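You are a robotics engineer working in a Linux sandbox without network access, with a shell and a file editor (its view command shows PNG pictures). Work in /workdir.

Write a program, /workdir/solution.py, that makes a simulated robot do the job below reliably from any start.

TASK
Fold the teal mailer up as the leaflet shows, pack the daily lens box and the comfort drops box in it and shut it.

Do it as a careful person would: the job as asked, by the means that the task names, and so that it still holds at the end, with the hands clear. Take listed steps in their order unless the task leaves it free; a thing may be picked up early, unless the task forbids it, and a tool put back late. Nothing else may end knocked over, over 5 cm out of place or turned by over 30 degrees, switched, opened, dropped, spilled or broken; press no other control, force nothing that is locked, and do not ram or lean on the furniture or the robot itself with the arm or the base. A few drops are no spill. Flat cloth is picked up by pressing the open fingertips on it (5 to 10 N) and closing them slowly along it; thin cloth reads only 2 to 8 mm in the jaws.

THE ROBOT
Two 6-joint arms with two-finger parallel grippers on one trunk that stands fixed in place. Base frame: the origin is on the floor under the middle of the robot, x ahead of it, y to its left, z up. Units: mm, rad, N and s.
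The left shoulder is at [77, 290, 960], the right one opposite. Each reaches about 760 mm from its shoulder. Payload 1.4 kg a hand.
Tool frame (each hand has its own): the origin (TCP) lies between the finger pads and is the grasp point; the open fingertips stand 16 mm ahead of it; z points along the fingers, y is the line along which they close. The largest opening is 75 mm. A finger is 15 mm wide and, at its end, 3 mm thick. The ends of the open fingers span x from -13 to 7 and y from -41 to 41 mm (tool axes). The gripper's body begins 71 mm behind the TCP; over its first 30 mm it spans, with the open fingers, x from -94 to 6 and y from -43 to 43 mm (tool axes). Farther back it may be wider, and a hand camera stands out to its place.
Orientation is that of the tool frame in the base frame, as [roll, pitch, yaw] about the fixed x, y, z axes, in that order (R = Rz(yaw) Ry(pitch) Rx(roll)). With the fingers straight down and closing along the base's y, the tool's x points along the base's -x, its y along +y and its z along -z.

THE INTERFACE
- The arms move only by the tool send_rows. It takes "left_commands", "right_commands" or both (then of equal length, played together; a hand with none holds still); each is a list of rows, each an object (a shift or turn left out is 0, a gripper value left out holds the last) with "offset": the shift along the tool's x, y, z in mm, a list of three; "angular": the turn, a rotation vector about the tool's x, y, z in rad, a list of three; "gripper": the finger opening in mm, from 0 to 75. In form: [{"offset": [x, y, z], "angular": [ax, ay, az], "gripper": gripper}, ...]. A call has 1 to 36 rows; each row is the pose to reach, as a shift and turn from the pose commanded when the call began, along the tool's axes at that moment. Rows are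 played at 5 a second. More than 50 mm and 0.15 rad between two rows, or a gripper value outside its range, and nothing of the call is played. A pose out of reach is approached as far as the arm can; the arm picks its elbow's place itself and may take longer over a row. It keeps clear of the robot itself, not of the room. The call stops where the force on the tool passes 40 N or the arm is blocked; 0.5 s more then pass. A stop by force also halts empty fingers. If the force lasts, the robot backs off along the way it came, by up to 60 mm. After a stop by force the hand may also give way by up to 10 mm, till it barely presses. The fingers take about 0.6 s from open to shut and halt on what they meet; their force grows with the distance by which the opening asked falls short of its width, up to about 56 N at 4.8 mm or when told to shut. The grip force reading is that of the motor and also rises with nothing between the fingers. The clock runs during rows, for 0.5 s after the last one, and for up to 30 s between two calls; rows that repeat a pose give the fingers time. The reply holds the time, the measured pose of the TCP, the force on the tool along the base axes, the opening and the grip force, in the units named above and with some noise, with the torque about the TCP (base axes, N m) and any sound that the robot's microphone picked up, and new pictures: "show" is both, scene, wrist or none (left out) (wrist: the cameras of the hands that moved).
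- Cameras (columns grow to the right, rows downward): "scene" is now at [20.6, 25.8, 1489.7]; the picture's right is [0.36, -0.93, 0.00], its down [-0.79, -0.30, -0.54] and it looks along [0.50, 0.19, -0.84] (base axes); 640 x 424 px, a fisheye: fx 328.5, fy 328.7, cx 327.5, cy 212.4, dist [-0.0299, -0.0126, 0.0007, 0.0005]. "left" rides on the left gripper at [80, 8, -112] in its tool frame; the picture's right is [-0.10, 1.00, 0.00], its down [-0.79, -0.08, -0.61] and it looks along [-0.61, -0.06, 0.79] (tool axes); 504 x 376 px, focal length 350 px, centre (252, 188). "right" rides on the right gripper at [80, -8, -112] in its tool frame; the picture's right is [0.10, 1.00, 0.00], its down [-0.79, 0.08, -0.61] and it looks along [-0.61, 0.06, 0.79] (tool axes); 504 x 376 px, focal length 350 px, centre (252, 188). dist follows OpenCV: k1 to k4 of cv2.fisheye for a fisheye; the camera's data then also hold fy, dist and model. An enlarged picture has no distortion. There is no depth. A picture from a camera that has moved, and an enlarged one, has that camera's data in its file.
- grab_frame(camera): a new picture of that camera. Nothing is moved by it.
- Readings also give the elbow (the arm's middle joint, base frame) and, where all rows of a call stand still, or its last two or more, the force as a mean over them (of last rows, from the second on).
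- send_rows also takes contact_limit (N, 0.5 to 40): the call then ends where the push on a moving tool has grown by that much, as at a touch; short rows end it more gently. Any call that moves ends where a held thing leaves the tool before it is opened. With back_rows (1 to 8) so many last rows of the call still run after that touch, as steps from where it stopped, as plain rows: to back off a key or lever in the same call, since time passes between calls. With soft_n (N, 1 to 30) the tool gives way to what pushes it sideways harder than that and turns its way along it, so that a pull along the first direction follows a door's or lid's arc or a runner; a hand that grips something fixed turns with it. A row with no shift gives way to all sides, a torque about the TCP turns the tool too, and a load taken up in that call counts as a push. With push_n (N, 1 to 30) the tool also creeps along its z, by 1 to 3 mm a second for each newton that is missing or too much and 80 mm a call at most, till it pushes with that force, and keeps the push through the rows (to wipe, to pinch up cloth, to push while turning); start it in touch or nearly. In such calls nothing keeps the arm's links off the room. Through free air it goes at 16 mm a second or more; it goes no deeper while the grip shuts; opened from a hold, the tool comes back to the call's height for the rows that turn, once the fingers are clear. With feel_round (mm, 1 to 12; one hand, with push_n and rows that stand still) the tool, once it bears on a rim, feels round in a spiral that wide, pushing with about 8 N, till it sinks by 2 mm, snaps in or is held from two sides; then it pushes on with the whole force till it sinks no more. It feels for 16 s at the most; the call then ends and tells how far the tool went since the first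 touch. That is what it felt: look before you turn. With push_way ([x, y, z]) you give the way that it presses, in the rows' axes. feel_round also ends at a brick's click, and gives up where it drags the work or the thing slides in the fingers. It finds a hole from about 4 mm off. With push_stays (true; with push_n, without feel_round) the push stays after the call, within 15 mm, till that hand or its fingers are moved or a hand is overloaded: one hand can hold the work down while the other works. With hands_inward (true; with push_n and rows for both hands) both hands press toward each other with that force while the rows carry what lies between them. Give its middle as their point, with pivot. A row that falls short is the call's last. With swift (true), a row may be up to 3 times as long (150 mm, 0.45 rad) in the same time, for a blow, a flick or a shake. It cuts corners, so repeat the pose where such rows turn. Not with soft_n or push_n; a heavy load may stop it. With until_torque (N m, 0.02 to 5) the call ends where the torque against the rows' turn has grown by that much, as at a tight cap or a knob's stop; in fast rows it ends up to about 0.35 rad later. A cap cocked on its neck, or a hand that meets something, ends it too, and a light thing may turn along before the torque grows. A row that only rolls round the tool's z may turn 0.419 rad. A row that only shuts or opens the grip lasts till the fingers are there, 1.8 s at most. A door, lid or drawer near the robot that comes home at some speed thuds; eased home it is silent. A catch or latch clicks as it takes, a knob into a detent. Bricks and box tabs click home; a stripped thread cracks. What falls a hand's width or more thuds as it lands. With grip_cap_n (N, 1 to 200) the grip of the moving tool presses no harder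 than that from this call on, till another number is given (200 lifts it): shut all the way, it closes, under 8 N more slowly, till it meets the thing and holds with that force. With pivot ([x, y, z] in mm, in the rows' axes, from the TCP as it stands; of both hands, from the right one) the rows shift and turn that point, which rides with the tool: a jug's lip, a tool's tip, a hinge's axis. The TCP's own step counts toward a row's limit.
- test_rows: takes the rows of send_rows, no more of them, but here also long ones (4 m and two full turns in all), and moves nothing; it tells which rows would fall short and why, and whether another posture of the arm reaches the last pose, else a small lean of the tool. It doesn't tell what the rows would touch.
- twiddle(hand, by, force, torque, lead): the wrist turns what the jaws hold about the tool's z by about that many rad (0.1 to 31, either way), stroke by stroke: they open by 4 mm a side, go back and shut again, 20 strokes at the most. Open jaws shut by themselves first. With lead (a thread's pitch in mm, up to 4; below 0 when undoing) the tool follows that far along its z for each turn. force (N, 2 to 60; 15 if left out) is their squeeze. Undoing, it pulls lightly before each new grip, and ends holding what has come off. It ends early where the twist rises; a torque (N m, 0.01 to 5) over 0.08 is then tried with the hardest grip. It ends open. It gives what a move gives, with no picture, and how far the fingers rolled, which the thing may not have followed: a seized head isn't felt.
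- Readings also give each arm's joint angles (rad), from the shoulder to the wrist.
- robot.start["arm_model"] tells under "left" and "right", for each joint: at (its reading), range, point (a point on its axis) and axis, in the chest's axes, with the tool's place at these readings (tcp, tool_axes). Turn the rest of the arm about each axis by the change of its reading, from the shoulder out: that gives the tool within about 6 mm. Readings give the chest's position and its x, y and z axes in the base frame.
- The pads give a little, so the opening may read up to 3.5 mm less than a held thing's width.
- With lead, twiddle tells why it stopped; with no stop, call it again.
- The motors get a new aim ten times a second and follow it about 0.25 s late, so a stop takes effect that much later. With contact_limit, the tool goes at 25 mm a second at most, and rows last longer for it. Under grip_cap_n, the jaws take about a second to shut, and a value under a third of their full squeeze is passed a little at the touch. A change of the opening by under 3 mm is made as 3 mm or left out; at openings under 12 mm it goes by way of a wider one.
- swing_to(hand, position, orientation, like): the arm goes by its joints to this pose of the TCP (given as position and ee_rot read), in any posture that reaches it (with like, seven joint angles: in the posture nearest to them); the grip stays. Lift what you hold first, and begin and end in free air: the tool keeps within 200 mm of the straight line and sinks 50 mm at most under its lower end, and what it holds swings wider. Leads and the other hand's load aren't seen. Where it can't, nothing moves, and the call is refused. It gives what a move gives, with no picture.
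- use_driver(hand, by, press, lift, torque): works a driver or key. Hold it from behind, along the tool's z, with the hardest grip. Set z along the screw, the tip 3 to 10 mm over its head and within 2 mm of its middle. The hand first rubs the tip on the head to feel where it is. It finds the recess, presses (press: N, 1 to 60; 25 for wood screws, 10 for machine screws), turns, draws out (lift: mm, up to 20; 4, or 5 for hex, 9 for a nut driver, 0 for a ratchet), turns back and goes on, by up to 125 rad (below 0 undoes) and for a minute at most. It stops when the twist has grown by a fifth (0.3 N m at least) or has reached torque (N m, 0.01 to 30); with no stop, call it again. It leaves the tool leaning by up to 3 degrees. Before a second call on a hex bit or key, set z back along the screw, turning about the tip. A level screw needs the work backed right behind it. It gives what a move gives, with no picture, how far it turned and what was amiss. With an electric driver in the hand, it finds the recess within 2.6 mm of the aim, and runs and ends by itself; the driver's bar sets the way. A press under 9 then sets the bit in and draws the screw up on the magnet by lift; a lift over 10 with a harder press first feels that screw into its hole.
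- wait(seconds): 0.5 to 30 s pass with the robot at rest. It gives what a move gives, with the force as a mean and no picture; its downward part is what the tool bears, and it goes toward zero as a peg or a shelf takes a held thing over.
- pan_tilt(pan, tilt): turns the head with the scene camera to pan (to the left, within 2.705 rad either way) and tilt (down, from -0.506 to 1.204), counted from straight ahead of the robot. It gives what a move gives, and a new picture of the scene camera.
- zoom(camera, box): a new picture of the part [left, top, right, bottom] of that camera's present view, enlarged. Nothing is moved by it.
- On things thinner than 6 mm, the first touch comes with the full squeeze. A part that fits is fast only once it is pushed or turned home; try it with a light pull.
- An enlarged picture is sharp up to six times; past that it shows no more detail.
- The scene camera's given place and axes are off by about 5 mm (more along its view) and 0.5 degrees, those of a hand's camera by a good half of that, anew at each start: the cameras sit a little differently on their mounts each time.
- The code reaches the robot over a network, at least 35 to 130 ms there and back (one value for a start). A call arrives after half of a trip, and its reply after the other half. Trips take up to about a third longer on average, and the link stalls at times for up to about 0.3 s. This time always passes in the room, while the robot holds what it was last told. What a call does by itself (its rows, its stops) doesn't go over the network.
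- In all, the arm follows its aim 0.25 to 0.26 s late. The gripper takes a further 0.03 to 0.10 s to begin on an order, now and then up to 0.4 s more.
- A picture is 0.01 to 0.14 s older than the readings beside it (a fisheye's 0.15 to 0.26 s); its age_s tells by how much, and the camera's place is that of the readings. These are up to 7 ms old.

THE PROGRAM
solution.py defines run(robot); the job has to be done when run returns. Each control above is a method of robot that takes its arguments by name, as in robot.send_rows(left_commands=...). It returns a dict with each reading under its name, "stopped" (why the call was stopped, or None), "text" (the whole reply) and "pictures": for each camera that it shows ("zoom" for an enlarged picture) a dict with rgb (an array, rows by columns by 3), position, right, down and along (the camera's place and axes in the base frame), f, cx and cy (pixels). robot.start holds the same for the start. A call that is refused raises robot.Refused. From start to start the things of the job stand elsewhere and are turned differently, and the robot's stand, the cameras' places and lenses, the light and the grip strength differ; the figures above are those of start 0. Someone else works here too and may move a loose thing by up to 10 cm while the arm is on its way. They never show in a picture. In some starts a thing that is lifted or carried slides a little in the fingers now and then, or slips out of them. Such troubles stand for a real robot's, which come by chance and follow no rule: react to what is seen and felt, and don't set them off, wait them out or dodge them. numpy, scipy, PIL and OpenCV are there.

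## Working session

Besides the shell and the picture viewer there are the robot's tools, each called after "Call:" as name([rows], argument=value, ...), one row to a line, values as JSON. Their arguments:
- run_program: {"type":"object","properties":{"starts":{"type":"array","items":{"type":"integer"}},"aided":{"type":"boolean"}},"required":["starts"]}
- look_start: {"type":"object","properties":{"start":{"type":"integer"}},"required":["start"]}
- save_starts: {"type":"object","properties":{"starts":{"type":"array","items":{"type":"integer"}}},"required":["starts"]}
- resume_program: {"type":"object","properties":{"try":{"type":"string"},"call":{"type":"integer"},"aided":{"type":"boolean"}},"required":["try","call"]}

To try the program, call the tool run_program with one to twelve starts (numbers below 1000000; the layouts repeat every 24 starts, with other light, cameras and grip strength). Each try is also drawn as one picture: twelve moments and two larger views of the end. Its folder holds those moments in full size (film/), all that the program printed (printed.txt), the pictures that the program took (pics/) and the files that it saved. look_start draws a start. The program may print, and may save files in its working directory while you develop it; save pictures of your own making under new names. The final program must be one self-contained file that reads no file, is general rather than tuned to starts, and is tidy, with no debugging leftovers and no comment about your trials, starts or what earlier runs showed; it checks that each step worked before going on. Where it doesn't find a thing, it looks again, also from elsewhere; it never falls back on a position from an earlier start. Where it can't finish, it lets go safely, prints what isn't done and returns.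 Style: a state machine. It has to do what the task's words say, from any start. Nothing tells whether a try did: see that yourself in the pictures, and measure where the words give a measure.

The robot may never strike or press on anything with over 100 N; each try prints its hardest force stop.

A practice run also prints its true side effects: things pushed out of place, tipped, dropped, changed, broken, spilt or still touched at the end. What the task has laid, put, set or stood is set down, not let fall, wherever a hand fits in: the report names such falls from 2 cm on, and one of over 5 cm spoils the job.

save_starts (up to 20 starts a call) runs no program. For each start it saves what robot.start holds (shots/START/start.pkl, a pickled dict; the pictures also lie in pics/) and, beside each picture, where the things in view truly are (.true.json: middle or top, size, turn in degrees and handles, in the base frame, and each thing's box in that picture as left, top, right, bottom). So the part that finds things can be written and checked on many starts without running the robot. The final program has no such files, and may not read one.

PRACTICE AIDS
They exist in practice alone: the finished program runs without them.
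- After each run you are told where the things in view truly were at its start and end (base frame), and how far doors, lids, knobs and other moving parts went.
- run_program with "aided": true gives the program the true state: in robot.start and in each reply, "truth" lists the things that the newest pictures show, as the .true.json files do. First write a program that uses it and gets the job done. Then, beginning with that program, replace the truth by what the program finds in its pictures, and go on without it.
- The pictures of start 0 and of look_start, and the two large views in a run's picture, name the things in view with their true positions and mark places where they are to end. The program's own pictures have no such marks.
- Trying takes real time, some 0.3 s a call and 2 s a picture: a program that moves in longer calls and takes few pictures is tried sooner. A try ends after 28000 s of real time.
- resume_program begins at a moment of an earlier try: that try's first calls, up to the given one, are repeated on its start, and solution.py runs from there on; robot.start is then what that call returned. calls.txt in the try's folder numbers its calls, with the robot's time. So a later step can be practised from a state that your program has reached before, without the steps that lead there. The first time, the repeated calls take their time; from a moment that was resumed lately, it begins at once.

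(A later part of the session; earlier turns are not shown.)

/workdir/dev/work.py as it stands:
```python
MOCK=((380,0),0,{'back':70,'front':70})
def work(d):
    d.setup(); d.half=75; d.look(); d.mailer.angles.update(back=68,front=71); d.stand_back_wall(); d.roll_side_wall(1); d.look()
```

```bash
cd /workdir; cat src/60_job.py; cat dev/aid.py; cat dev/mk.sh
```

```text
# ---------------------------------------------------------------- the job

OVERHANG = 28.0     # how far the flat front wall is to stand out over the table's edge
DRAG_GAIN = 1.12    # dragged card lags behind the fingertips

# How the left hand leans (toward, tilt, camera) while it pushes an ear to 0, 40, 80, 115 and 150 degrees.
EAR_LEANS = {'back': ([-89, -88, -55, -42, -34], [57, 58, 62, 62, 60], [153, 161, 182, 184, 178]),
             'front': ([-55, -69, -82, -90, -100], [42, 45, 49, 48, 46], [68, 66, 72, 85, 87])}


def back_way(angle):
    """Along the back wall from its crease, and square to its inner face, in the mailer's frame."""
    return X * cosd(angle) + Z * sind(angle), Z * cosd(angle) - X * sind(angle)


def front_way(angle):
    """Along the front wall from its crease, and square to its inner face, in the mailer's frame."""
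    return Z * sind(angle) - X * cosd(angle), Z * cosd(angle) + X * sind(angle)


def outer_face(name, angles, u, v):
    """Where a place on a panel's outer face is in the mailer's frame at these angles, and which way is inward there."""
    frame = Mailer(Pose(np.zeros(3), np.eye(3)), angles).frames()[name]
    return frame.at(u, v, 0), frame.R[:, 2]


def steps(start, end, step):
    return np.linspace(start, end, int(np.ceil(abs(end - start) / step)) + 1)


class Job:
    def __init__(self, robot):
        self.rig = Rig(robot)
        self.left, self.right = self.rig.left, self.rig.right
        self.mailer = self.edge = None
        self.around = []

    # ------------------------------------------------------------ moves that many steps share

    def placed(self, pose, side=1):
        """A pose given in the mailer's frame for its left half, taken to that side in the room."""
        return self.mailer.pose.then(pose.mirrored(side))

    def on_side(self, way, side):
        return Way(self.placed(way.pose, side), way.grip, self.way(way.push * [1, side, 1]))

    def way(self, *direction):
        return self.mailer.pose.R @ np.ravel(direction)

    def travel(self, hand, pose, grip=None):
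        self.rig.travel(hand, pose, self.mailer.blocks() + self.around, grip)

    def park(self, *hands):
        for hand in hands or (self.left, self.right):
            self.travel(hand, PARKED.mirrored(hand.side))
            self.rig.anchor(hand)

    def hover(self, hand, pose, grip, height=22):
        """Brings a hand straight over a pose."""
        self.travel(hand, pose.shifted(Z * height), grip)

    def press(self, poses, newtons):
        """Sets hovering hands {hand: pose} down and presses."""
        self.rig.go({hand: [Way(pose.shifted(Z * 5))] for hand, pose in poses.items()}, pace=12)
        self.rig.settle(*poses, tolerance=1.5)
        self.rig.go({hand: [Way(pose), Way(pose, push=-Z * newtons / 2), Way(pose, push=-Z * newtons)]
                     for hand, pose in poses.items()}, pace=4, hold=1)

    def lift(self, *hands, by=Z * 22):
        self.rig.go({hand: [Way(hand.aim.pose), Way(hand.aim.pose.shifted(by))] for hand in hands}, pace=15)

    def hold_down(self, hand, pose, grip, newtons):
        self.hover(hand, pose, grip)
        self.press({hand: pose}, newtons)

    # ------------------------------------------------------------ placing the blank

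    def drag(self, goal):
        """Slides the blank toward a pose with a fingertip on each side wall."""
        spots = {hand: placing(np.array([0, 120, CARD]), leaning(0, 0, 180)) for hand in (self.left, self.right)}
        poses = {hand: self.placed(spot, hand.side) for hand, spot in spots.items()}
        for hand, pose in poses.items():
            self.hover(hand, pose, 0)
        self.press(poses, 8)
        stages = [self.mailer.pose.toward(goal, share) for share in np.linspace(0, DRAG_GAIN, 5)[1:]]
        pull = 3 * unit(goal.p - self.mailer.pose.p) - Z * 8
        self.rig.go({hand: [Way(stage.then(spot.mirrored(hand.side)), push=pull) for stage in stages]
                     for hand, spot in spots.items()}, pace=8, hold=1)
        self.lift(*spots)
        self.mailer = Mailer(goal, self.mailer.angles)

    def bring_to_edge(self):
        goal = self.edge.shifted(self.edge.R[:, 0] * (116 - OVERHANG))
        for _ in range(5):
            self.look()
            off, skew = goal.local(self.mailer.pose.p), goal.gap(self.mailer.pose)[1]
            if abs(off[0]) < 2.5 and abs(off[1]) < 10 and skew < 0.03:
                return
            self.drag(goal)
        raise Trouble('the blank would not come to the table\'s edge')

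    # ------------------------------------------------------------ back wall

    def under_lid(self, angle):
        """The left hand with its lower finger under the lid, which lies in line with the back wall."""
        along, inward = back_way(angle)
        axes, grip = pointing([0.18, -1, -0.3], -inward), np.interp(angle, [45, 105], [75, 30])
        return Way(self.placed(placing([54, 54, CARD / 2] + 120 * along - inward * CARD / 2, axes, (7, grip / 2, 16))), grip)

    def raise_back_wall(self):
        """Tips the blank over the table's edge to get a finger under the lid, then swings lid and back wall up."""
        rig, left, right = self.rig, self.left, self.right
        tipper = self.placed(touching(np.array([-109, 25, CARD]), leaning(-90, 11, 90), -Z), -1)
        under = self.under_lid(7).pose
        outside = under.shifted(self.way(-18, 100, 6))
        self.hover(left, outside, 75, 30)
        self.hover(right, tipper, 0)
        rig.move(right, tipper.shifted(Z * 4), pace=10)
        rig.settle(right)
        rig.move(right, tipper.shifted(-Z * 4), push=-Z * 3, pace=2, hold=1)
        self.note('tipped')
        rig.go({left: [Way(outside), Way(under)]}, pace=20)
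        self.note('under')
        self.lift(right, by=Z * 28)
        self.look()
        self.hold_down(right, self.placed(touching(np.array([-12, 8, CARD]), leaning(-25, 36, 72), -Z), -1), 0, 15)
        self.note('pressed')
        rig.go({left: [self.under_lid(angle) for angle in steps(7, 105, 5)]}, hold=3)
        self.note('rolled')
        rig.go({left: [self.under_lid(angle) for angle in steps(105, 36, 5)]})
        self.note('back')
        rig.move(left, left.aim.pose.shifted(self.way(-18, 110, 25)))
        self.lift(right, by=self.way(-15, 0, 20))
        self.mailer = self.mailer.folded({'back': 48})
        self.park()

    def behind_lid(self, angle):
        along, inward = back_way(angle)
        spot = [54, 55, CARD / 2] + np.interp(angle, [45, 100], [115, 145]) * along - inward * CARD / 2
        return self.placed(touching(spot, leaning(-88, 62, -178), inward))

    def crease_back_wall(self):
        """Folds the back wall far over, so that it springs back to about upright."""
        rig, left, right = self.rig, self.left, self.right
        self.hold_down(right, self.placed(placing(np.array([0, 185, CARD]), leaning(-100, 29, -100)), -1), 75, 16)
        start = self.mailer.angles['back'] - 18
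        self.travel(left, self.behind_lid(start).shifted(self.way(0, 100, 0)), 0)
        rig.move(left, self.behind_lid(start), pace=25)
        self.note('behind')
        rig.go({left: [Way(self.behind_lid(angle)) for angle in steps(start, 146, 5)]})
        self.note('over')
        rig.wait(12)
        rig.go({left: [Way(self.behind_lid(angle)) for angle in steps(146, 68, 5)]})
        self.note('sprung')
        rig.move(left, left.aim.pose.shifted(self.way(10, 100, 30)))
        self.lift(right)
        self.mailer = self.mailer.folded({'back': 80})
        self.park()

    # ------------------------------------------------------------ front wall

    def outside_front(self, angle, push=0.0):
        """The right hand astride the front wall, its near finger against the wall's outer face."""
        tilt, lean, grip, depth = (np.interp(angle, [30, 60, 90, 120, 145], row) for row in (
            [30, 28, 20, 15, 10], [25, 30, 34, 36, 36], [75, 75, 50, 30, 30], [18, 18, 14, 10, 9]))
        along, inward = front_way(angle)
        down = X * sind(tilt) - Z * cosd(tilt)
        axes = pointing(down * cosd(lean) + Y * sind(lean), cross(Y, down))
        rim = [-54, -22, CARD / 2] + 62 * along - inward * CARD / 2
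        tip = rim + depth * (down if angle < 90 - tilt else -along)
        return Way(self.placed(placing(tip, axes, (7, grip / 2, 16))), grip, self.way(inward * push))

    def crease_front_wall(self):
        """Hooks the overhanging front wall and folds it far over, so that it springs back to about upright."""
        rig, left, right = self.rig, self.left, self.right
        self.hold_down(left, self.placed(touching(np.array([17, 36, CARD]), leaning(-110, 39, 75), -Z)), 0, 25)
        hooked = self.outside_front(0).pose
        beside = hooked.shifted(self.way(-14, 0, 2))
        self.hover(right, beside, 75, 35)
        rig.go({right: [Way(beside), Way(hooked)]}, pace=8)
        self.note('hooked')
        rig.go({left: [left.aim._replace(push=self.way(-3, 0, -25))],
                right: [self.outside_front(angle, min(angle / 6, 4)) for angle in steps(0, 50, 5)]})
        rig.strive(right, [self.outside_front(angle, 5) for angle in steps(55, 140, 5)], 13)
        self.note('over')
        rig.wait(12)
        rig.ease(right, [self.outside_front(angle) for angle in steps(140, 70, 5)])
        self.note('sprung')
        self.lift(right, by=self.way(-10, -10, 45))
        self.lift(left, by=self.way(0, 25, 25))
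        self.mailer = self.mailer.folded({'front': 80})
        self.park()

    # ------------------------------------------------------------ ears

    def behind_ear(self, wall, side, angle, push=0.0):
        """The hand of that side with its fingertips against the outer face of an ear, low down."""
        axes = leaning(*(np.interp(angle, [0, 40, 80, 115, 150], row) for row in EAR_LEANS[wall]))
        spot, inward = outer_face((wall + ' ear', 1), {(wall + ' ear', 1): angle, wall: 82}, 71 if wall == 'back' else -71, 119)
        return self.on_side(Way(touching(spot, axes, inward), 0, inward * push), side)

    def crease_ears(self, side):
        """Folds both ears of a side far in, so that they spring back to about square."""
        rig, worker, holder = self.rig, self.rig.hands[side], self.rig.hands[-side]
        self.hold_down(holder, self.placed(touching(np.array([0, 8, CARD]), leaning(-85, 40, 92), -Z), -side), 0, 22)
        for wall in ('back', 'front'):
            start = self.behind_ear(wall, side, -25).pose
            self.travel(worker, start.shifted(self.way(0, 25 * side, 12)), 0)
            rig.move(worker, start, pace=15)
            rig.go({worker: [self.behind_ear(wall, side, angle, np.clip(angle / 10, 0, 1.5)) for angle in steps(-25, 20, 8)]})
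            rig.strive(worker, [self.behind_ear(wall, side, angle, 2) for angle in steps(28, 152, 8)], 7, stride=3)
            self.note('over')
            rig.wait(6)
            rig.ease(worker, [self.behind_ear(wall, side, angle) for angle in steps(150, 60, 8)])
            self.lift(worker, by=self.way(-8, 25 * side, 25))
            self.mailer = self.mailer.folded({(wall + ' ear', side): 85})
            self.note('sprung')
        self.lift(holder, by=self.way(0, -20 * side, 30))
        self.park()

    def stand_back_wall(self):
        rig, left, right = self.rig, self.left, self.right
        self.hold_down(right, self.placed(touching(np.array([0, 8, CARD]), leaning(-85, 40, 92), -Z), -1), 0, 15)
        start = self.mailer.angles['back'] - 14
        self.travel(left, self.behind_lid(start).shifted(self.way(0, 100, 0)), 0)
        rig.move(left, self.behind_lid(start), pace=25)
        rig.go({left: [Way(self.behind_lid(angle)) for angle in [*steps(start, 94, 6), *steps(94, 70, 4)]]})
        rig.move(left, left.aim.pose.shifted(self.way(10, 100, 30)))
        self.lift(right, by=self.way(0, -20, 30))
        self.mailer = self.mailer.folded({'back': 80})
        self.park()

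    # ------------------------------------------------------------ side walls

    def astride_front(self, side, angle):
        """The hand of that side with the front wall between its fingers."""
        frame = Mailer(Pose(np.zeros(3), np.eye(3)), {'front': angle}).frames()['front']
        return self.placed(frame.then(placing(np.array([-80, 45, CARD / 2]), pointing([cosd(35), -sind(35), 0], Z))), side)

    def rolling_side(self, side, fold, push=0.0):
        """The hand of that side on a side wall whose three creases are folded by so many degrees in all."""
        inward_lean, forward_lean, u = (np.interp(fold, [20, 50, 90, 120, 180], row) for row in (
            [58, 52, 22, 0, 0], [0, 0, 15, 28, 28], [-30, -30, -20, -5, 2]))
        axes = pointing([np.tan(np.radians(forward_lean)), -np.tan(np.radians(inward_lean)), -1], Y)
        over = max(fold - 90, 0)
        angles = {('outer', 1): min(fold, 90), ('top', 1): min(over / 2, 90), ('inner', 1): over - min(over / 2, 90)}
        ramp = 103 - inward_lean
        if fold < ramp:
            rim, inward = outer_face(('inner', 1), angles, u, 218)
            spot = rim - 22 * (Y * cosd(ramp) + Z * sind(ramp))
        else:
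            spot, inward = outer_face(('inner', 1), angles, u, np.interp(fold, [50, 120], [196, 203]))
        grip = np.interp(fold, [115, 165], [0, 64]) if fold < 180 else np.interp(fold, [195, 225], [97, 90.5]) - spot[1]
        tip = (np.interp(fold, [90, 150], [1.5, 7]), -grip / 2 - np.interp(fold, [150, 210], [2.5, 0]), 16)
        return self.on_side(Way(placing(spot, axes, tip), grip, inward * push), side)

    def roll_side_wall(self, side):
        """Raises a side wall, rolls its inner half over the ears and squeezes its tabs into their slots."""
        rig, worker, holder = self.rig, self.rig.hands[side], self.rig.hands[-side]
        under = self.rolling_side(side, 20).pose
        outside = under.shifted(self.way(0, 40 * side, 8))
        self.hover(worker, outside, 0)
        astride = self.astride_front(-side, self.mailer.angles['front'])
        self.travel(holder, astride.shifted(Z * 55), 28)
        rig.move(holder, astride, pace=15)
        rig.settle(holder)
        rig.set_grip(holder, 0)
        rig.move(holder, self.astride_front(-side, 66).shifted(Z * 85), pace=15)
        rig.go({worker: [Way(outside), Way(under)]}, pace=12)
        self.note('under')
        upright = self.astride_front(-side, 88)
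        rig.go({holder: [Way(upright.shifted(Z * 5)), Way(upright), Way(upright, push=-Z * 10), Way(upright, push=-Z * 20)]}, pace=12)
        self.look()
        rig.strive(worker, [self.rolling_side(side, fold, 2) for fold in steps(20, 90, 5)], 6, stride=4)
        self.note('90')
        rig.go({holder: [holder.aim._replace(push=self.way(0, 2 * side, -20))]})
        rig.strive(worker, [self.rolling_side(side, fold, 4) for fold in steps(96, 180, 7)], 9)
        self.note('180')
        rig.go({holder: [holder.aim._replace(push=-Z * 20)]})
        rig.strive(worker, [self.rolling_side(side, fold)._replace(push=-Z * 4) for fold in steps(187, 215, 7)], 9)
        self.note('215')
        rig.ease(worker, [self.rolling_side(side, fold) for fold in steps(222, 250, 7)])
        self.note('250')
        rig.ease(worker, [self.rolling_side(side, fold) for fold in steps(257, 270, 7)])
        rig.set_grip(worker, 0)
        self.note('squeezed')
        rig.set_grip(worker, 30)
        self.note('open')
        self.lift(worker, by=self.way(-30, 0, 70))
        rig.move(holder, upright)
        rig.set_grip(holder, 28)
        self.lift(holder, by=Z * 55)
        self.mailer = self.mailer.folded({(name, side): 90 for name in ('outer', 'top', 'inner')})
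        self.park()


# ======== dev harness
import pickle, traceback, json
np.set_printoptions(precision=1, suppress=True, linewidth=200)
CAL0={-1:([-8.1,-13.0,6.0,-23.8,-14.4,30.2],[-3.5,2.2,2.3,-6.9,-3.1,0.4]),1:([14.7,-6.8,2.9,-30.1,40.4,42.7],[0.7,0.1,-0.7,-3.7,-3.6,-1.8])}
def tname(n):
    n=n[12:]
    for w,s in (('left ',1),('right ',-1)):
        if n.startswith(w): return ({'outer wall':'outer','inner wall':'inner','wall top':'top','lid wing':'wing'}.get(n[len(w):],n[len(w):]),s)
    return {'front wall':'front','back wall':'back','tuck flap':'tuck'}.get(n,n)
def short(k): return k if isinstance(k,str) else 'LR'[k[1]<0]+''.join(w[0] for w in k[0].split())
def things(t): return (t.get('things',[]) if isinstance(t,dict) else t) or []
def pix(c,P):
    d=np.asarray(P,float)-c['position']; x,y,z=d@c['right'],d@c['down'],d@c['along']
    if c.get('model')=='fisheye':
        r=np.hypot(x,y)+1e-9; t=np.arctan2(r,z); k=c['dist']; td=t*(1+k[0]*t**2+k[1]*t**4+k[2]*t**6+k[3]*t**8)
        return np.array([c['cx']+c['f']*td*x/r,c['cy']+c['fy']*td*y/r])
    return np.array([c['cx']+c['f']*x/z,c['cy']+c['f']*y/z])
def tpose(truth):
    t=[t for t in truth if t['name']=='teal mailer']
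    if not t: return None,None
    t=t[0]; return Pose(np.array([*t['centre'][:2],740.]),turn(Z,(t['yaw']+180)%180-90)),t
def tline(truth):
    p,t=tpose(truth); s='' if t is None else 'M(%d,%d,%d) y%d t%d '%(*t['centre'],(t['yaw']+180)%180-90,t['tilt'])
    return s+' '.join('%s=%.0f'%(short(tname(t['name'])),t['now']) for t in truth if 'now' in t and abs(t['now'])>1.5)
class Dev(Job):
    def __init__(s,robot):
        Job.__init__(s,robot); s.shots=[]; s.robot=robot; s.scene=None; s.log=[]
    def setup(s,anchor=True):
        for side,(q,m) in CAL0.items():
            h=s.rig.hands[side]; h.offsets=np.array(q)/1000; h.mount=np.array(m); h.forget()
            if anchor: s.rig.anchor(h)
        s.edge=Pose(np.array([290.,0,740]),np.eye(3))
        s.scene=s.rig.take(s.robot.pan_tilt(pan=-0.1,tilt=1.15))['pictures']['scene']
    def zoom(s,half=None):
        half=half or getattr(s,'half',95)
        c=np.array([420,0,790.]) if s.mailer is None else s.mailer.pose.at(20,0,50); x,y=pix(s.scene,c)
        r=s.robot.zoom(camera='scene',box=[x-half*4/3,y-half,x+half*4/3,y+half]); return r['pictures']['zoom'],things(r.get('truth'))
    def keep(s,tag,pic,truth):
        s.shots.append((tag,pic['rgb'])); s.log.append(dict(tag=tag,pic=pic,truth=truth,hands={k:(h.pose(),h.width) for k,h in s.rig.hands.items()}))
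    def note(s,tag,cam=None):
        if cam is None: pic,t=s.zoom()
        else: r=s.robot.grab_frame(camera=cam); pic,t=r['pictures'][cam],things(r.get('truth'))
        s.keep(tag,pic,t); out=[]
        for h in (s.left,s.right):
            if np.linalg.norm(h.aim.pose.p-PARKED.mirrored(h.side).p)>5: out.append('%s e%s F%s w%.0f'%(h.name[0],np.round(h.pose().at(TIP)-h.aim.pose.at(TIP)).astype(int),np.round(h.force).astype(int),h.width)+('' if not h.aim.push.any() else ' P%s'%np.round(h.aim.push).astype(int)))
        print(tag+':',tline(t),'|',' '.join(out)); return t
    def update(s,t):
        p,m=tpose(t)
        if s.mailer is None: s.mailer=Mailer(p)
        s.mailer=Mailer(p or s.mailer.pose,{**s.mailer.angles,**{tname(x['name']):x['now'] for x in t if 'now' in x and x['name'].startswith('teal')}})
    def look(s):
        t=s.note('look'); s.update(t)
        if tpose(t)[0] is None: s.update(s.note('look','left'))
    def sheet(s,cols=4,w=400):
        from PIL import Image
        sh=[x for x in s.shots if x[0]!='look' or x is s.shots[-1]][-16:]; hh=w*3//4; im=np.zeros((-(-len(sh)//cols)*hh,cols*w,3),np.uint8)
        for i,(tag,x) in enumerate(sh):
            x=(255*(cv2.resize(x,(w,hh),interpolation=cv2.INTER_AREA)/255.)**0.75).astype(np.uint8); cv2.putText(x,tag,(5,20),0,0.6,(255,255,0),2)
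            im[i//cols*hh:i//cols*hh+hh,i%cols*w:i%cols*w+w]=x
        Image.fromarray(im).save('sheet.png')
_take=Rig.take
def take(s,reply):
    t=[l for l in reply.get('text','').split('\n') if 'click' in l or 'thud' in l or 'sound' in l or 'heard' in l]
    if t: print('SOUND',t)
    if reply.get('stopped'): print('STOP',reply['stopped'][:70])
    return _take(s,reply)
Rig.take=take
def run(robot):
    d=Dev(robot)
    try: work(d)
    except Exception as e:
        print('ERR',[(f.name,f.lineno) for f in traceback.extract_tb(e.__traceback__)][1:],repr(e)[:500])
        if type(robot).__name__=='Mock': raise
        d.note('err')
    finally:
        if d.shots: d.sheet(); pickle.dump([dict(x,hands={k:(tuple(v[0]),v[1]) for k,v in x['hands'].items()}) for x in d.log],open('log.pkl','wb'))
#!/bin/bash
# usage: mk.sh  (work() on stdin)
cd /workdir; cat > dev/work.py; cat src/[0-8]*.py dev/aid.py dev/work.py > solution.py; python3 -m py_compile solution.py
python3 dev/mock.py 2>&1 | tail -${1:-7}
```

```bash
cd /workdir; cat src/10_arm.py; cat dev/geo.py; cat dev/mock.py dev/sh.py
```

```text
# ---------------------------------------------------------------- arms

JOINT_LOW = np.array([-2.583, -1.535, 0.3, -1.535, 0.035, -2.059])
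JOINT_HIGH = np.array([3.019, 2.059, 3.054, 1.535, 3.106, 2.059])
ARM_BASE = np.array([60.0, -300.0, 960.0])
UPPER_ARM, FOREARM, FOREARM_BEND, WRIST_LINK = 264.0, 252.24, 0.2402, 74.0
WRIST_IN_TOOL = np.array([-44.0, 0.0, -166.3])
STIFFNESS = np.array([300.0, 300.0, 300.0, 14.0, 10.0, 10.0])       # N m per rad
FRICTION_LAG = np.array([1.0, 4.5, 2.5, 10.0, 11.0, 10.0]) / 1000   # rad
GEAR_SAG = np.array([0.0, -0.6, -2.0, -8.0, -5.0, 0.0]) / 1000      # rad per N m of weight borne
LINK_WEIGHTS = np.array([6.9, 11.8, 9.5, 3.9, 5.9])
TIP = np.array([1.5, 0.0, 16.0])

# Capsules round the hand (link 0), wrist (1) and forearm (2): link, two ends, radius.
CAPSULES = np.array([
    (0, -5, 0, 5, -70, 0, -58, 8), (0, -5, 28, -85, -80, 28, -85, 17), (0, -5, -28, -85, -80, -28, -85, 17),
    (0, -44, 0, -100, -44, 0, -160, 34), (0, -20, -4, -122, 85, -8, -120, 8), (0, 86, -8, -120, 88, -8, -120, 17),
    (1, 0, 0, 0, -55, 0, 0, 41), (1, -30, 0, -20, 0, 0, -74, 39), (1, 0, -15, -74, 0, 15, -74, 41),
    (2, 0, 0, 0, 0, 0, -200, 43)], float)
FINGER_BALLS = np.array([(1.5, 1, 13, 5), (-2, 2, 2, 8), (-5, 3, -12, 11), (-3, 5, -30, 11), (-24, 5, -30, 12),
                         (-3, 8, -52, 12), (-28, 8, -52, 13), (-55, 8, -52, 13)], float)


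def right_arm(q):
    """Shoulder, elbow, both wrist joints, tool pose and the joints' axes of the right arm."""
    out = np.array([np.cos(q[0]), np.sin(q[0]), 0.0])
    across = cross(Z, out)
    upper, fore, link = (out * np.sin(a) + Z * np.cos(a) for a in (q[1], q[1] + q[2] - FOREARM_BEND, q[1:4].sum()))
    points = ARM_BASE + np.cumsum([20 * out, UPPER_ARM * upper, FOREARM * fore, WRIST_LINK * link], axis=0)
    normal = cross(across, link)
    z = np.cos(q[4]) * across + np.sin(q[4]) * link
    x = np.cos(q[5]) * normal + np.sin(q[5]) * cross(z, normal)
    axes = np.column_stack([x, cross(z, x), z])
    return points, Pose(points[3] - axes @ WRIST_IN_TOOL, axes), np.array([Z, across, across, across, normal, z])


def forward(side, q):
    return right_arm(q)[1].mirrored(-side)


def inverse(side, pose):
    """Joint angles for a tool pose, or None where it is out of reach."""
    pose = pose.mirrored(-side)
    wrist = pose.at(WRIST_IN_TOOL) - ARM_BASE
    bearing = np.arctan2(wrist[1], wrist[0])
    out = np.array([np.cos(bearing), np.sin(bearing), 0.0])
    across, z = cross(Z, out), pose.R[:, 2]
    link = unit(z - (z @ across) * across)
    normal = cross(across, link)
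    joint = wrist - WRIST_LINK * link - 20 * out
    fold = (joint @ joint - UPPER_ARM ** 2 - FOREARM ** 2) / (2 * UPPER_ARM * FOREARM)
    if abs(fold) > 1:
        return None
    shoulder = np.arctan2(joint @ out, joint[2]) - np.arctan2(FOREARM * np.sqrt(1 - fold ** 2), UPPER_ARM + FOREARM * fold)
    elbow = np.arccos(fold) + FOREARM_BEND
    pitch = (np.arctan2(link @ out, link[2]) - shoulder - elbow + np.pi) % (2 * np.pi) - np.pi
    q = np.array([bearing, shoulder, elbow, pitch, np.arccos(np.clip(z @ across, -1, 1)),
                  np.arctan2(-pose.R[:, 1] @ normal, pose.R[:, 0] @ normal)])
    return q if (q > JOINT_LOW).all() and (q < JOINT_HIGH).all() else None


def joint_torques(q, forces):
    """Torques in N m that right-arm forces [(last joint, point, force), ...] put on the joints."""
    points, _, axes = right_arm(q)
    origins = np.array([ARM_BASE, *points, points[3]])
    torques = np.zeros(6)
    for last, point, force in forces:
        torques[:last] += (np.cross(point - origins, force) * axes).sum(1)[:last] / 1000
    return torques


def sag(q):
    """How far the links hang beyond what the motors read."""
    points, tool, _ = right_arm(q)
    places = [*points, tool.at(-40, 0, -90)]
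    return -GEAR_SAG * joint_torques(q, [(min(i + 1, 5), p, -Z * w) for i, (p, w) in enumerate(zip(places, LINK_WEIGHTS))])


def arm_balls(side, q, grip):
    """Centres and radii of balls that cover fingers, hand, wrist and forearm."""
    points, tool, axes = right_arm(q)
    links = [tool]
    for a, b in ((points[2], points[3]), (points[1], points[2])):
        links.append(Pose(b, pointing(b - a, axes[1])))
    share = np.linspace(0, 1, 6)[:, None]
    centres = [links[int(c[0])].map(c[1:4] * (1 - share) + c[4:7] * share) for c in CAPSULES]
    for finger in (1, -1):
        centres.append(tool.map((FINGER_BALLS[:, :3] + Y * grip / 2) * [1, finger, 1]))
    radii = np.concatenate([np.repeat(CAPSULES[:, 7], 6), FINGER_BALLS[:, 3], FINGER_BALLS[:, 3]])
    return np.vstack(centres) * [1, -side, 1], radii


def tip_corner(axes, way, grip=0.0):
    """The corner of the fingertips that lies farthest along a direction, in tool axes."""
    corners = np.array([(x, y * (grip / 2 + 2.5), 16.0) for x in (-4, 7) for y in (1, -1)])
    return corners[np.argmax(corners @ axes.T @ way)]


def placing(point, axes, tool_point=TIP):
    """The tool pose with these axes that has one of its points at the given place."""
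    return Pose(point - axes @ np.asarray(tool_point, float), axes)


def touching(point, axes, way, grip=0.0):
    """The tool pose whose foremost fingertip corner along a direction is at the given place."""
    return placing(point, axes, tip_corner(axes, way, grip))


# offline clearance tool
for _f in ('lib0','kin'): exec(open(f'/workdir/dev/{_f}.py').read())
rad=np.radians; TIP=np.array([1.5,0,16.])
X,Y,Z=np.eye(3)
def arc(cu,cv,r,a0,a1,n=4): return [(cu+r*np.cos(a),cv+r*np.sin(a)) for a in np.radians(np.linspace(a0,a1,n))]
def rect(u0,u1,v0,v1): return [(u0,v0),(u1,v0),(u1,v1),(u0,v1)]
PAN={'base':(None,None,None,rect(-54,54,-88,88)),'F':('base',(-54,0),(0,1),rect(-116,-54,-85,85)),'B':('base',(54,0),(0,-1),rect(54,117.5,-85,85)),
     'lid':('B',(117.5,0),(0,-1),rect(117.5,219.5,-77,77)),'T':('lid',(219.5,0),(0,-1),[(219.5,-72)]+arc(255,-52,20,-90,0)+arc(255,52,20,0,90)+[(219.5,72)])}
for S,s in (('L',1),('R',-1)):
    m=lambda P:[(u,s*v) for u,v in P]; ear=[(56.5,85),(114.5,85),(113,110),(98,134),(60,134),(56.5,130)]
    PAN[S+'f']=('F',(0,s*85),(s,0),m([(-u,v) for u,v in ear])); PAN[S+'b']=('B',(0,s*85),(s,0),m(ear))
    PAN[S+'o']=('base',(0,s*88),(s,0),m(rect(-54.5,54.5,88,151.4))); PAN[S+'t']=(S+'o',(0,s*151.4),(s,0),m(rect(-51,51,151.4,158.4)))
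    PAN[S+'i']=(S+'t',(0,s*158.4),(s,0),m([(-51,158.4),(51,158.4),(47.5,217.5),(37,220.5),(-37,220.5),(-47.5,217.5)]))
    PAN[S+'w']=('lid',(0,s*76.5),(s,0),m([(118,77),(120,88),(123,97),(129,106),(140,116),(161,130),(194,130),(212,77)]))
def poses(ang,o=np.zeros(3),M=np.eye(3)):
    T={}
    for k,(par,p,ax,poly) in PAN.items():
        if par is None: T[k]=(np.asarray(o,float),M); continue
        t,R=T[par]; r=rv(np.array([*ax,0.])*rad(ang.get(k,0))); p=np.array([*p,1.5]); T[k]=(t+R@(p-r@p),R@r)
    return T
def hand_pts(h,w):
    P=[];K=[]
    for back in (0,3,6,10,15,20,28,36,43,50,57,64,71,78):
        x0=np.interp(back,[0,10,50,71],[-4,-13,-50,-94]); th=np.interp(back,[0,28,75],[2.5,6.5,21])
        for x in np.linspace(x0,7,2+int((7-x0)/12)):
            for s in (1,-1):
                for y in (0,th): P.append([x,s*(w/2+y),16-back]); K.append(0 if back<=36 else 1)
    for z in (-71,-86,-101):
        for x in np.linspace(-94,6,9):
            for y in np.linspace(-43,43,8):
                if z==-71 or x in (-94,6) or abs(y)==43: P.append([x,y,z]); K.append(2)
    for z in (-115,-130,-145,-160):
        for a in np.linspace(0,2*np.pi,12,endpoint=False): P.append([-44+30*np.cos(a),30*np.sin(a),z]); K.append(3)
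    cy=8 if h=='left' else -8
    for x in np.linspace(-10,75,8): P.append([x,cy,-117]); K.append(4)
    for d in np.ndindex(2,2,2): P.append(np.array([87,cy,-120])+(np.array(d)-0.5)*26); K.append(4)
    return np.array(P,float),np.array(K)
def pdist(P,T,k):
    t,R=T[k]; L=(P-t)@R; poly=np.array(PAN[k][3],float); a=poly; d=np.roll(poly,-1,0)-a; w=L[:,None,:2]-a
    s=np.clip((w*d).sum(-1)/(d*d).sum(-1),0,1); e=np.linalg.norm(w-s[...,None]*d,axis=-1).min(1); c=d[:,0]*w[...,1]-d[:,1]*w[...,0]
    e[(c>=0).all(1)|(c<=0).all(1)]=0
    return np.hypot(e,L[:,2]-1.5)-1.5
CAPS=np.array([(0,0,0,10,-5,0,-55,8),(0,-5,0,5,-70,0,-58,8),(0,-5,28,-85,-80,28,-85,17),(0,-5,-28,-85,-80,-28,-85,17),(0,-44,0,-100,-44,0,-160,36),(0,-20,-4,-122,85,-8,-120,8),(0,86,-8,-120,88,-8,-120,17),
      (1,0,0,0,-55,0,0,43),(1,-30,0,-20,0,0,-74,39),(1,0,-15,-74,0,15,-74,41),(2,0,0,0,0,0,-200,43)],float)
def caps(h,p,R):
    if h=='left': p,R=MIR@p,MIR@R@MIR
    q=ik('right',p,R); pts,R=chain('right',q); S,E,J,W,P=pts; n=np.array([-np.sin(q[0]),np.cos(q[0]),0]); d=unit(W-J); f=unit(J-E)
    F=[(P,R),(W,np.column_stack([np.cross(n,d),n,d])),(J,np.column_stack([np.cross(n,f),n,f]))]
    t=np.linspace(0,1,8)[:,None]; out=np.array([F[int(c[0])][0]+(c[1:4]*(1-t)+c[4:7]*t)@F[int(c[0])][1].T for c in CAPS])
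    return out@MIR if h=='left' else out
RADS=np.repeat(CAPS[:,7],8)
def armgap(a,b):
    A,B=caps('left',*a).reshape(-1,3),caps('right',*b).reshape(-1,3)
    return (np.linalg.norm(A[:,None]-B,axis=-1)-RADS[:,None]-RADS).min()
def bodygap(h,p,R):
    A=caps(h,p,R).reshape(-1,3); d=np.maximum(np.abs(A-[40,0,880])-[112,405,13],0)
    return (np.linalg.norm(d,axis=1)-RADS).min()
def tablegap(h,p,R,w,edge=290,kmin=1):
    P,K=hand_pts(h,w); P=p+P[K>=kmin]@R.T; A=caps(h,p,R).reshape(-1,3)[56:]
    f=lambda P:np.where((P[:,0]>edge)&(P[:,2]<740),P[:,2]-740,np.hypot(np.maximum(edge-P[:,0],0),np.maximum(P[:,2]-740,0)))
    return min(f(P).min(),(f(A)-RADS[56:]+7).min())
def boxgap(h,p,R,w,T,kmin=1,skip=(),kmax=9,who=False):
    if ik(h,p,R) is None: return ('reach',-99) if who else -99
    P,K=hand_pts(h,w); P=p+P[(K>=kmin)&(K<=kmax)]@R.T; A=caps(h,p,R).reshape(-1,3)[56:]
    d={k:min(pdist(P,T,k).min(),(pdist(A,T,k)-RADS[56:]+7).min()) for k in PAN if k not in skip}; k=min(d,key=d.get)
    return (k,int(round(d[k]))) if who else d[k]
def ori(az,tilt,roll):
    """tool z leans by tilt toward azimuth az; roll 0 = camera on the upper side (toward az), +90 = camera to the left of az"""
    return rv(Z*rad(az))@rv(-Y*rad(tilt))@rv(Z*rad(roll))@np.diag([1.,-1,-1])
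def draw(scenes,fn='/workdir/pics/g.png',c=(400,0,800),sc=0.7,W=400):
    from PIL import Image
    rows=[]
    for T,hands in scenes:
        ims=[]
        for ex,ey in ((-Y,-X),(-Y,-Z),(X,-Z)):
            im=np.full((W*3//4,W,3),255,np.uint8); f=lambda P:np.round(np.stack([(P-c)@ex,(P-c)@ey],-1)*sc+[W/2,W*3/8]).astype(np.int32)
            cv2.polylines(im,[f(np.array([[290,-500,740],[290,500,740],[900,500,740],[900,-500,740.]]))],True,(150,150,150))
            cv2.polylines(im,[f(np.array([[-70,-405,893],[152,-405,893],[152,405,893],[-70,405,893.]]))],True,(0,0,0))
            for k in PAN: cv2.polylines(im,[f(T[k][0]+np.array([[*x,1.5] for x in PAN[k][3]])@T[k][1].T)],True,(0,140,140))
            for h,p,R,w in hands:
                col=(220,0,0) if h=='left' else (0,0,220); P,K=hand_pts(h,w); Q=f(p+P@R.T)
                for sel in ((K<2)&(P[:,1]>=0),(K<2)&(P[:,1]<=0),K==2,K==3,(K==4)&(P[:,0]<76),(K==4)&(P[:,0]>72)): cv2.polylines(im,[cv2.convexHull(Q[sel])],True,col)
                for A,r in zip(caps(h,p,R)[7:],CAPS[7:,7]):
                    a=np.linspace(0,6.28,16); cv2.polylines(im,[cv2.convexHull(np.vstack([q+np.round((r-7)*sc*np.stack([np.cos(a),np.sin(a)],1)) for q in f(A[[0,-1]])]).astype(np.int32))],True,tuple(int(0.4*x+150) for x in col))
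            im[:,-1]=0; im[-1]=0; ims.append(im)
        rows.append(np.hstack(ims))
    Image.fromarray(np.vstack(rows)).save(fn)
def lean(az,tilt,cam):
    a=rad(az); return rv(np.array([np.sin(a),-np.cos(a),0])*rad(tilt))@rv(Z*rad(cam))@np.diag([1.,-1,-1])
def mir(h,R): return R if h=='left' else MIR@R@MIR
def corner(R,n,w=0,finger=None):
    """fingertip corner farthest along n"""
    ys=(-w/2-2.5,w/2+2.5) if finger is None else (finger*w/2,finger*(w/2+2.5))
    C=np.array([[x,y,16.] for x in (-4,7) for y in ys]); return C[np.argmax(C@R.T@n)]
def search(f,x0,sc,n=300,seed=0):
    g=np.random.default_rng(seed); x=np.array(x0,float); b=f(x); sc=np.array(sc,float)
    for i in range(n):
        y=x+sc*g.normal(size=len(x))*(1.5*(1-i/n)+0.1)*(g.random(len(x))<0.6); v=f(y)
        if v>b: x,b=y,v
    return x,b
def soft(v,k=4.):
    v=np.array(v,float); m=v.min(); return m-k*np.log(np.exp(-(v-m)/k).sum())
def gaps(h,p,R,w,T,other=None,skip=(),kmin=1):
    m=margin(h,p,R)
    if m<-1: return [-200]*5
    return [m*80,bodygap(h,p,R)+5,tablegap(h,p,R,w),boxgap(h,p,R,w,T,kmin,skip),99 if other is None else (armgap((p,R),other) if h=='left' else armgap(other,(p,R)))]
# dry run: kinematic robot; truth echoes the program's own belief (or dev.MOCK state)
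import sys,pickle,numpy as np,copy,os,io,contextlib,time,json,glob
os.chdir('/tmp'); ns={}; exec(open('/workdir/solution.py').read(),ns)
from scipy.spatial.transform import Rotation as Rot
Pose=ns['Pose']
class Mock:
    Refused=RuntimeError; mock=1
    def __init__(s,n):
        s.start=pickle.load(open(f'/workdir/shots/{n}/start.pkl','rb')); s.st=copy.deepcopy(s.start); s.n=0; s.t=0
        s.st['pictures']['zoom']=s.st['pictures']['left']; s.st['text']=''; s.trace=[]
    def rep(s): s.n+=1; s.st['clock']=round(s.t,1); return dict(s.st)
    def put(s,h,P): s.st[h+'_position']=list(P.p); s.st[h+'_ee_rot']=list(Rot.from_matrix(P.R).as_euler('xyz'))
    def send_rows(s,left_commands=None,right_commands=None,**kw):
        for h,rows in (('left',left_commands),('right',right_commands)):
            if not rows: continue
            assert len(rows)<=36; P=Q=Pose(np.array(s.st[h+'_position']),Rot.from_euler('xyz',s.st[h+'_ee_rot']).as_matrix())
            for r in rows:
                N=Pose(P.at(r['offset']),P.R@ns['rotation'](r['angular'])); d,a=Q.gap(N); assert d<=50 and a<=0.15,(d,a); Q=N
                assert 0<=r['gripper']<=75; s.st[h+'_width']=r['gripper']
            s.put(h,Q)
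        B={sd:ns['arm_balls'](sd,ns['inverse'](sd,Pose(np.array(s.st[h+'_position']),Rot.from_euler('xyz',s.st[h+'_ee_rot']).as_matrix())),s.st[h+'_width']) for h,sd in (('left',1),('right',-1))}
        g=(np.linalg.norm(B[1][0][:,None]-B[-1][0],axis=2)-B[1][1][:,None]-B[-1][1]).min(); b=min((np.linalg.norm(np.maximum(abs(c-[40,0,880])-[112,405,13],0),axis=1)-r).min() for c,r in B.values())
        if min(g,b)<10:
            f=[x for x in __import__('traceback').extract_stack() if x.filename=='<string>'][2]; W[f.name,f.lineno]=np.minimum(W.get((f.name,f.lineno),99),[round(g),round(b)])
        s.t+=0.5+0.2*len(left_commands or right_commands); return s.rep()
    def swing_to(s,hand,position,orientation,like=None): s.st[hand+'_position']=position; s.st[hand+'_ee_rot']=orientation; return s.rep()
    def __getattr__(s,k): return lambda **kw: s.rep()
W={}; m=Mock(0); D=ns['Dev']
def look(s):
    if s.mailer is None:
        o,y,a=ns.get('MOCK',((461,-58),4,{})); s.mailer=ns['Mailer'](Pose(np.array([*o,740.]),ns['turn'](ns['Z'],y)),a)
        for h in s.rig.hands.values():
            if a: m.put(h.name,h.order(ns['Way'](ns['PARKED'].mirrored(h.side)))); s.rig.take(m.rep()); h.forget()
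D.look=look; D.update=lambda s,t:None
t=time.time()
with contextlib.redirect_stdout(io.StringIO()): ns['run'](m)
print('mock ok',m.n,'calls',round(m.t),'s; cpu',round(time.time()-t,1))
if W: print('tight (arms, body):',W)
import sys,pickle,numpy as np,cv2
from PIL import Image
L=pickle.load(open(f'/workdir/runs/{sys.argv[1]}/log.pkl','rb')); sel=[]
for a in sys.argv[2:]:
    t,_,k=a.partition(':'); sel.append([x for x in L if x['tag']==t][int(k or -1)])
w=int(1500/min(len(sel),3)); hh=w*3//4; cols=min(len(sel),3); im=np.zeros((-(-len(sel)//cols)*hh,cols*w,3),np.uint8)
for i,s in enumerate(sel):
    x=(255*(cv2.resize(s['pic']['rgb'],(w,hh),interpolation=cv2.INTER_AREA)/255.)**0.7).astype(np.uint8); cv2.putText(x,s['tag'],(5,20),0,0.6,(255,255,0),2)
    im[i//cols*hh:i//cols*hh+hh,i%cols*w:i%cols*w+w]=x
Image.fromarray(im).save('/workdir/pics/s.png')
```

```bash
cd /workdir; ls runs; cat runs/029_start0/printed.txt; cat dev/work.py
```

```text
002_start1
003_start0
004_start0
005_start0
006_start0
007_start0
008_start0
009_start0
010_start0
011_start0
012_start0
013_start0
014_start0
015_start0
016_start0
017_start0
018_start0
019_start0
020_start0
021_start0
022_start0
023_start0
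024_start0
025_start0
026_start0
027_start0
028_start0
029_start0
look: M(383,-1,741) y0 t0 Rfe=90 Lfe=89 Lw=4 Rbe=83 Lbe=82 | 
under: M(377,0,817) y1 t11 Rfe=90 front=55 Rbe=83 Lfe=89 back=76 Lbe=82 | l e[-3  0 -1] F[ 3  1 -2] w0 r e[-2  0  0] F[ 2  2 -1] w2
look: M(379,-2,742) y0 t0 Li=6 Rfe=90 front=87 Lt=7 Lo=13 Rbe=83 Lfe=89 back=74 Lbe=82 | l e[1 0 0] F[-1  0  0] w0 r e[-1 -2 -4] F[-3  3 23] w2 P[  0   0 -20]
90: M(379,-2,742) y0 t0 Li=5 Rfe=90 front=88 Lt=6 Lfe=89 Lo=84 Rbe=83 Lw=4 Lbe=88 back=74 | l e[ 0  1 -1] F[-2  1  0] w0 P[0 0 0] r e[-1 -2 -4] F[-2  2 23] w2 P[  0   0 -20]
180: M(379,-2,741) y0 t0 Lt=72 Li=17 Rfe=90 front=88 Lo=87 Lfe=89 Lbe=94 Lw=4 Rbe=83 back=74 | l e[ 0  3 -2] F[-1  1  3] w58 P[-1  0  0] r e[-1 -1 -3] F[-2 -2 25] w2 P[  0   2 -20]
215: M(379,-2,741) y0 t0 Li=63 Lt=61 Lo=90 Rfe=90 Lfe=90 Lbe=94 front=88 back=74 Rbe=83 Lw=4 | l e[ 0  0 -1] F[-2  0  4] w49 P[ 0  0 -3] r e[-1 -2 -4] F[-1  3 25] w2 P[  0   0 -20]
STOP stopped in row 5 (left hand): the held thing left the tool; the comman
STOP stopped in row 4 (left hand): the held thing left the tool; the comman
250: M(379,-2,741) y0 t0 Li=110 Lo=89 Lt=46 Lfe=89 Rfe=90 Lbe=89 front=88 back=75 Rbe=83 Lw=4 | l e[ 3 -1  2] F[0 1 6] w26 r e[-3 -1 -5] F[-2 -2 32] w2 P[  0   0 -20]
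STOP stopped in row 3 (left hand): the held thing left the tool; the comman
STOP stopped in row 4 (left hand): the held thing left the tool; the comman
STOP stopped in row 3 (left hand): the held thing left the tool; the comman
STOP stopped in row 3 (left hand): the held thing left the tool; the comman
squeezed: M(380,-1,742) y0 t0 Li=123 Lo=90 Lt=57 Lfe=90 Lbe=90 Rfe=90 front=88 Rbe=83 back=79 Lw=4 | l e[ 4 -1  1] F[1 0 0] w8 r e[-4  0 -5] F[ 0 -4 27] w2 P[  0   0 -20]
open: M(380,-1,742) y0 t0 Li=111 Lo=90 Lt=49 Lfe=89 Lbe=89 Rfe=90 front=88 Rbe=83 back=79 Lw=4 | l e[ 3 -5  1] F[ 2 -1  0] w30 r e[-4  0 -5] F[ 1 -4 27] w2 P[  0   0 -20]
look: M(380,-1,741) y0 t0 Lt=39 Li=73 Lw=4 Lo=52 Lfe=89 Rfe=90 Lbe=82 Rbe=83 | 
MOCK=((380,0),0,{'back':70,'front':70})
def work(d):
    d.setup(); d.half=75; d.look(); d.mailer.angles.update(back=68,front=71); d.stand_back_wall(); d.roll_side_wall(1); d.look()
```

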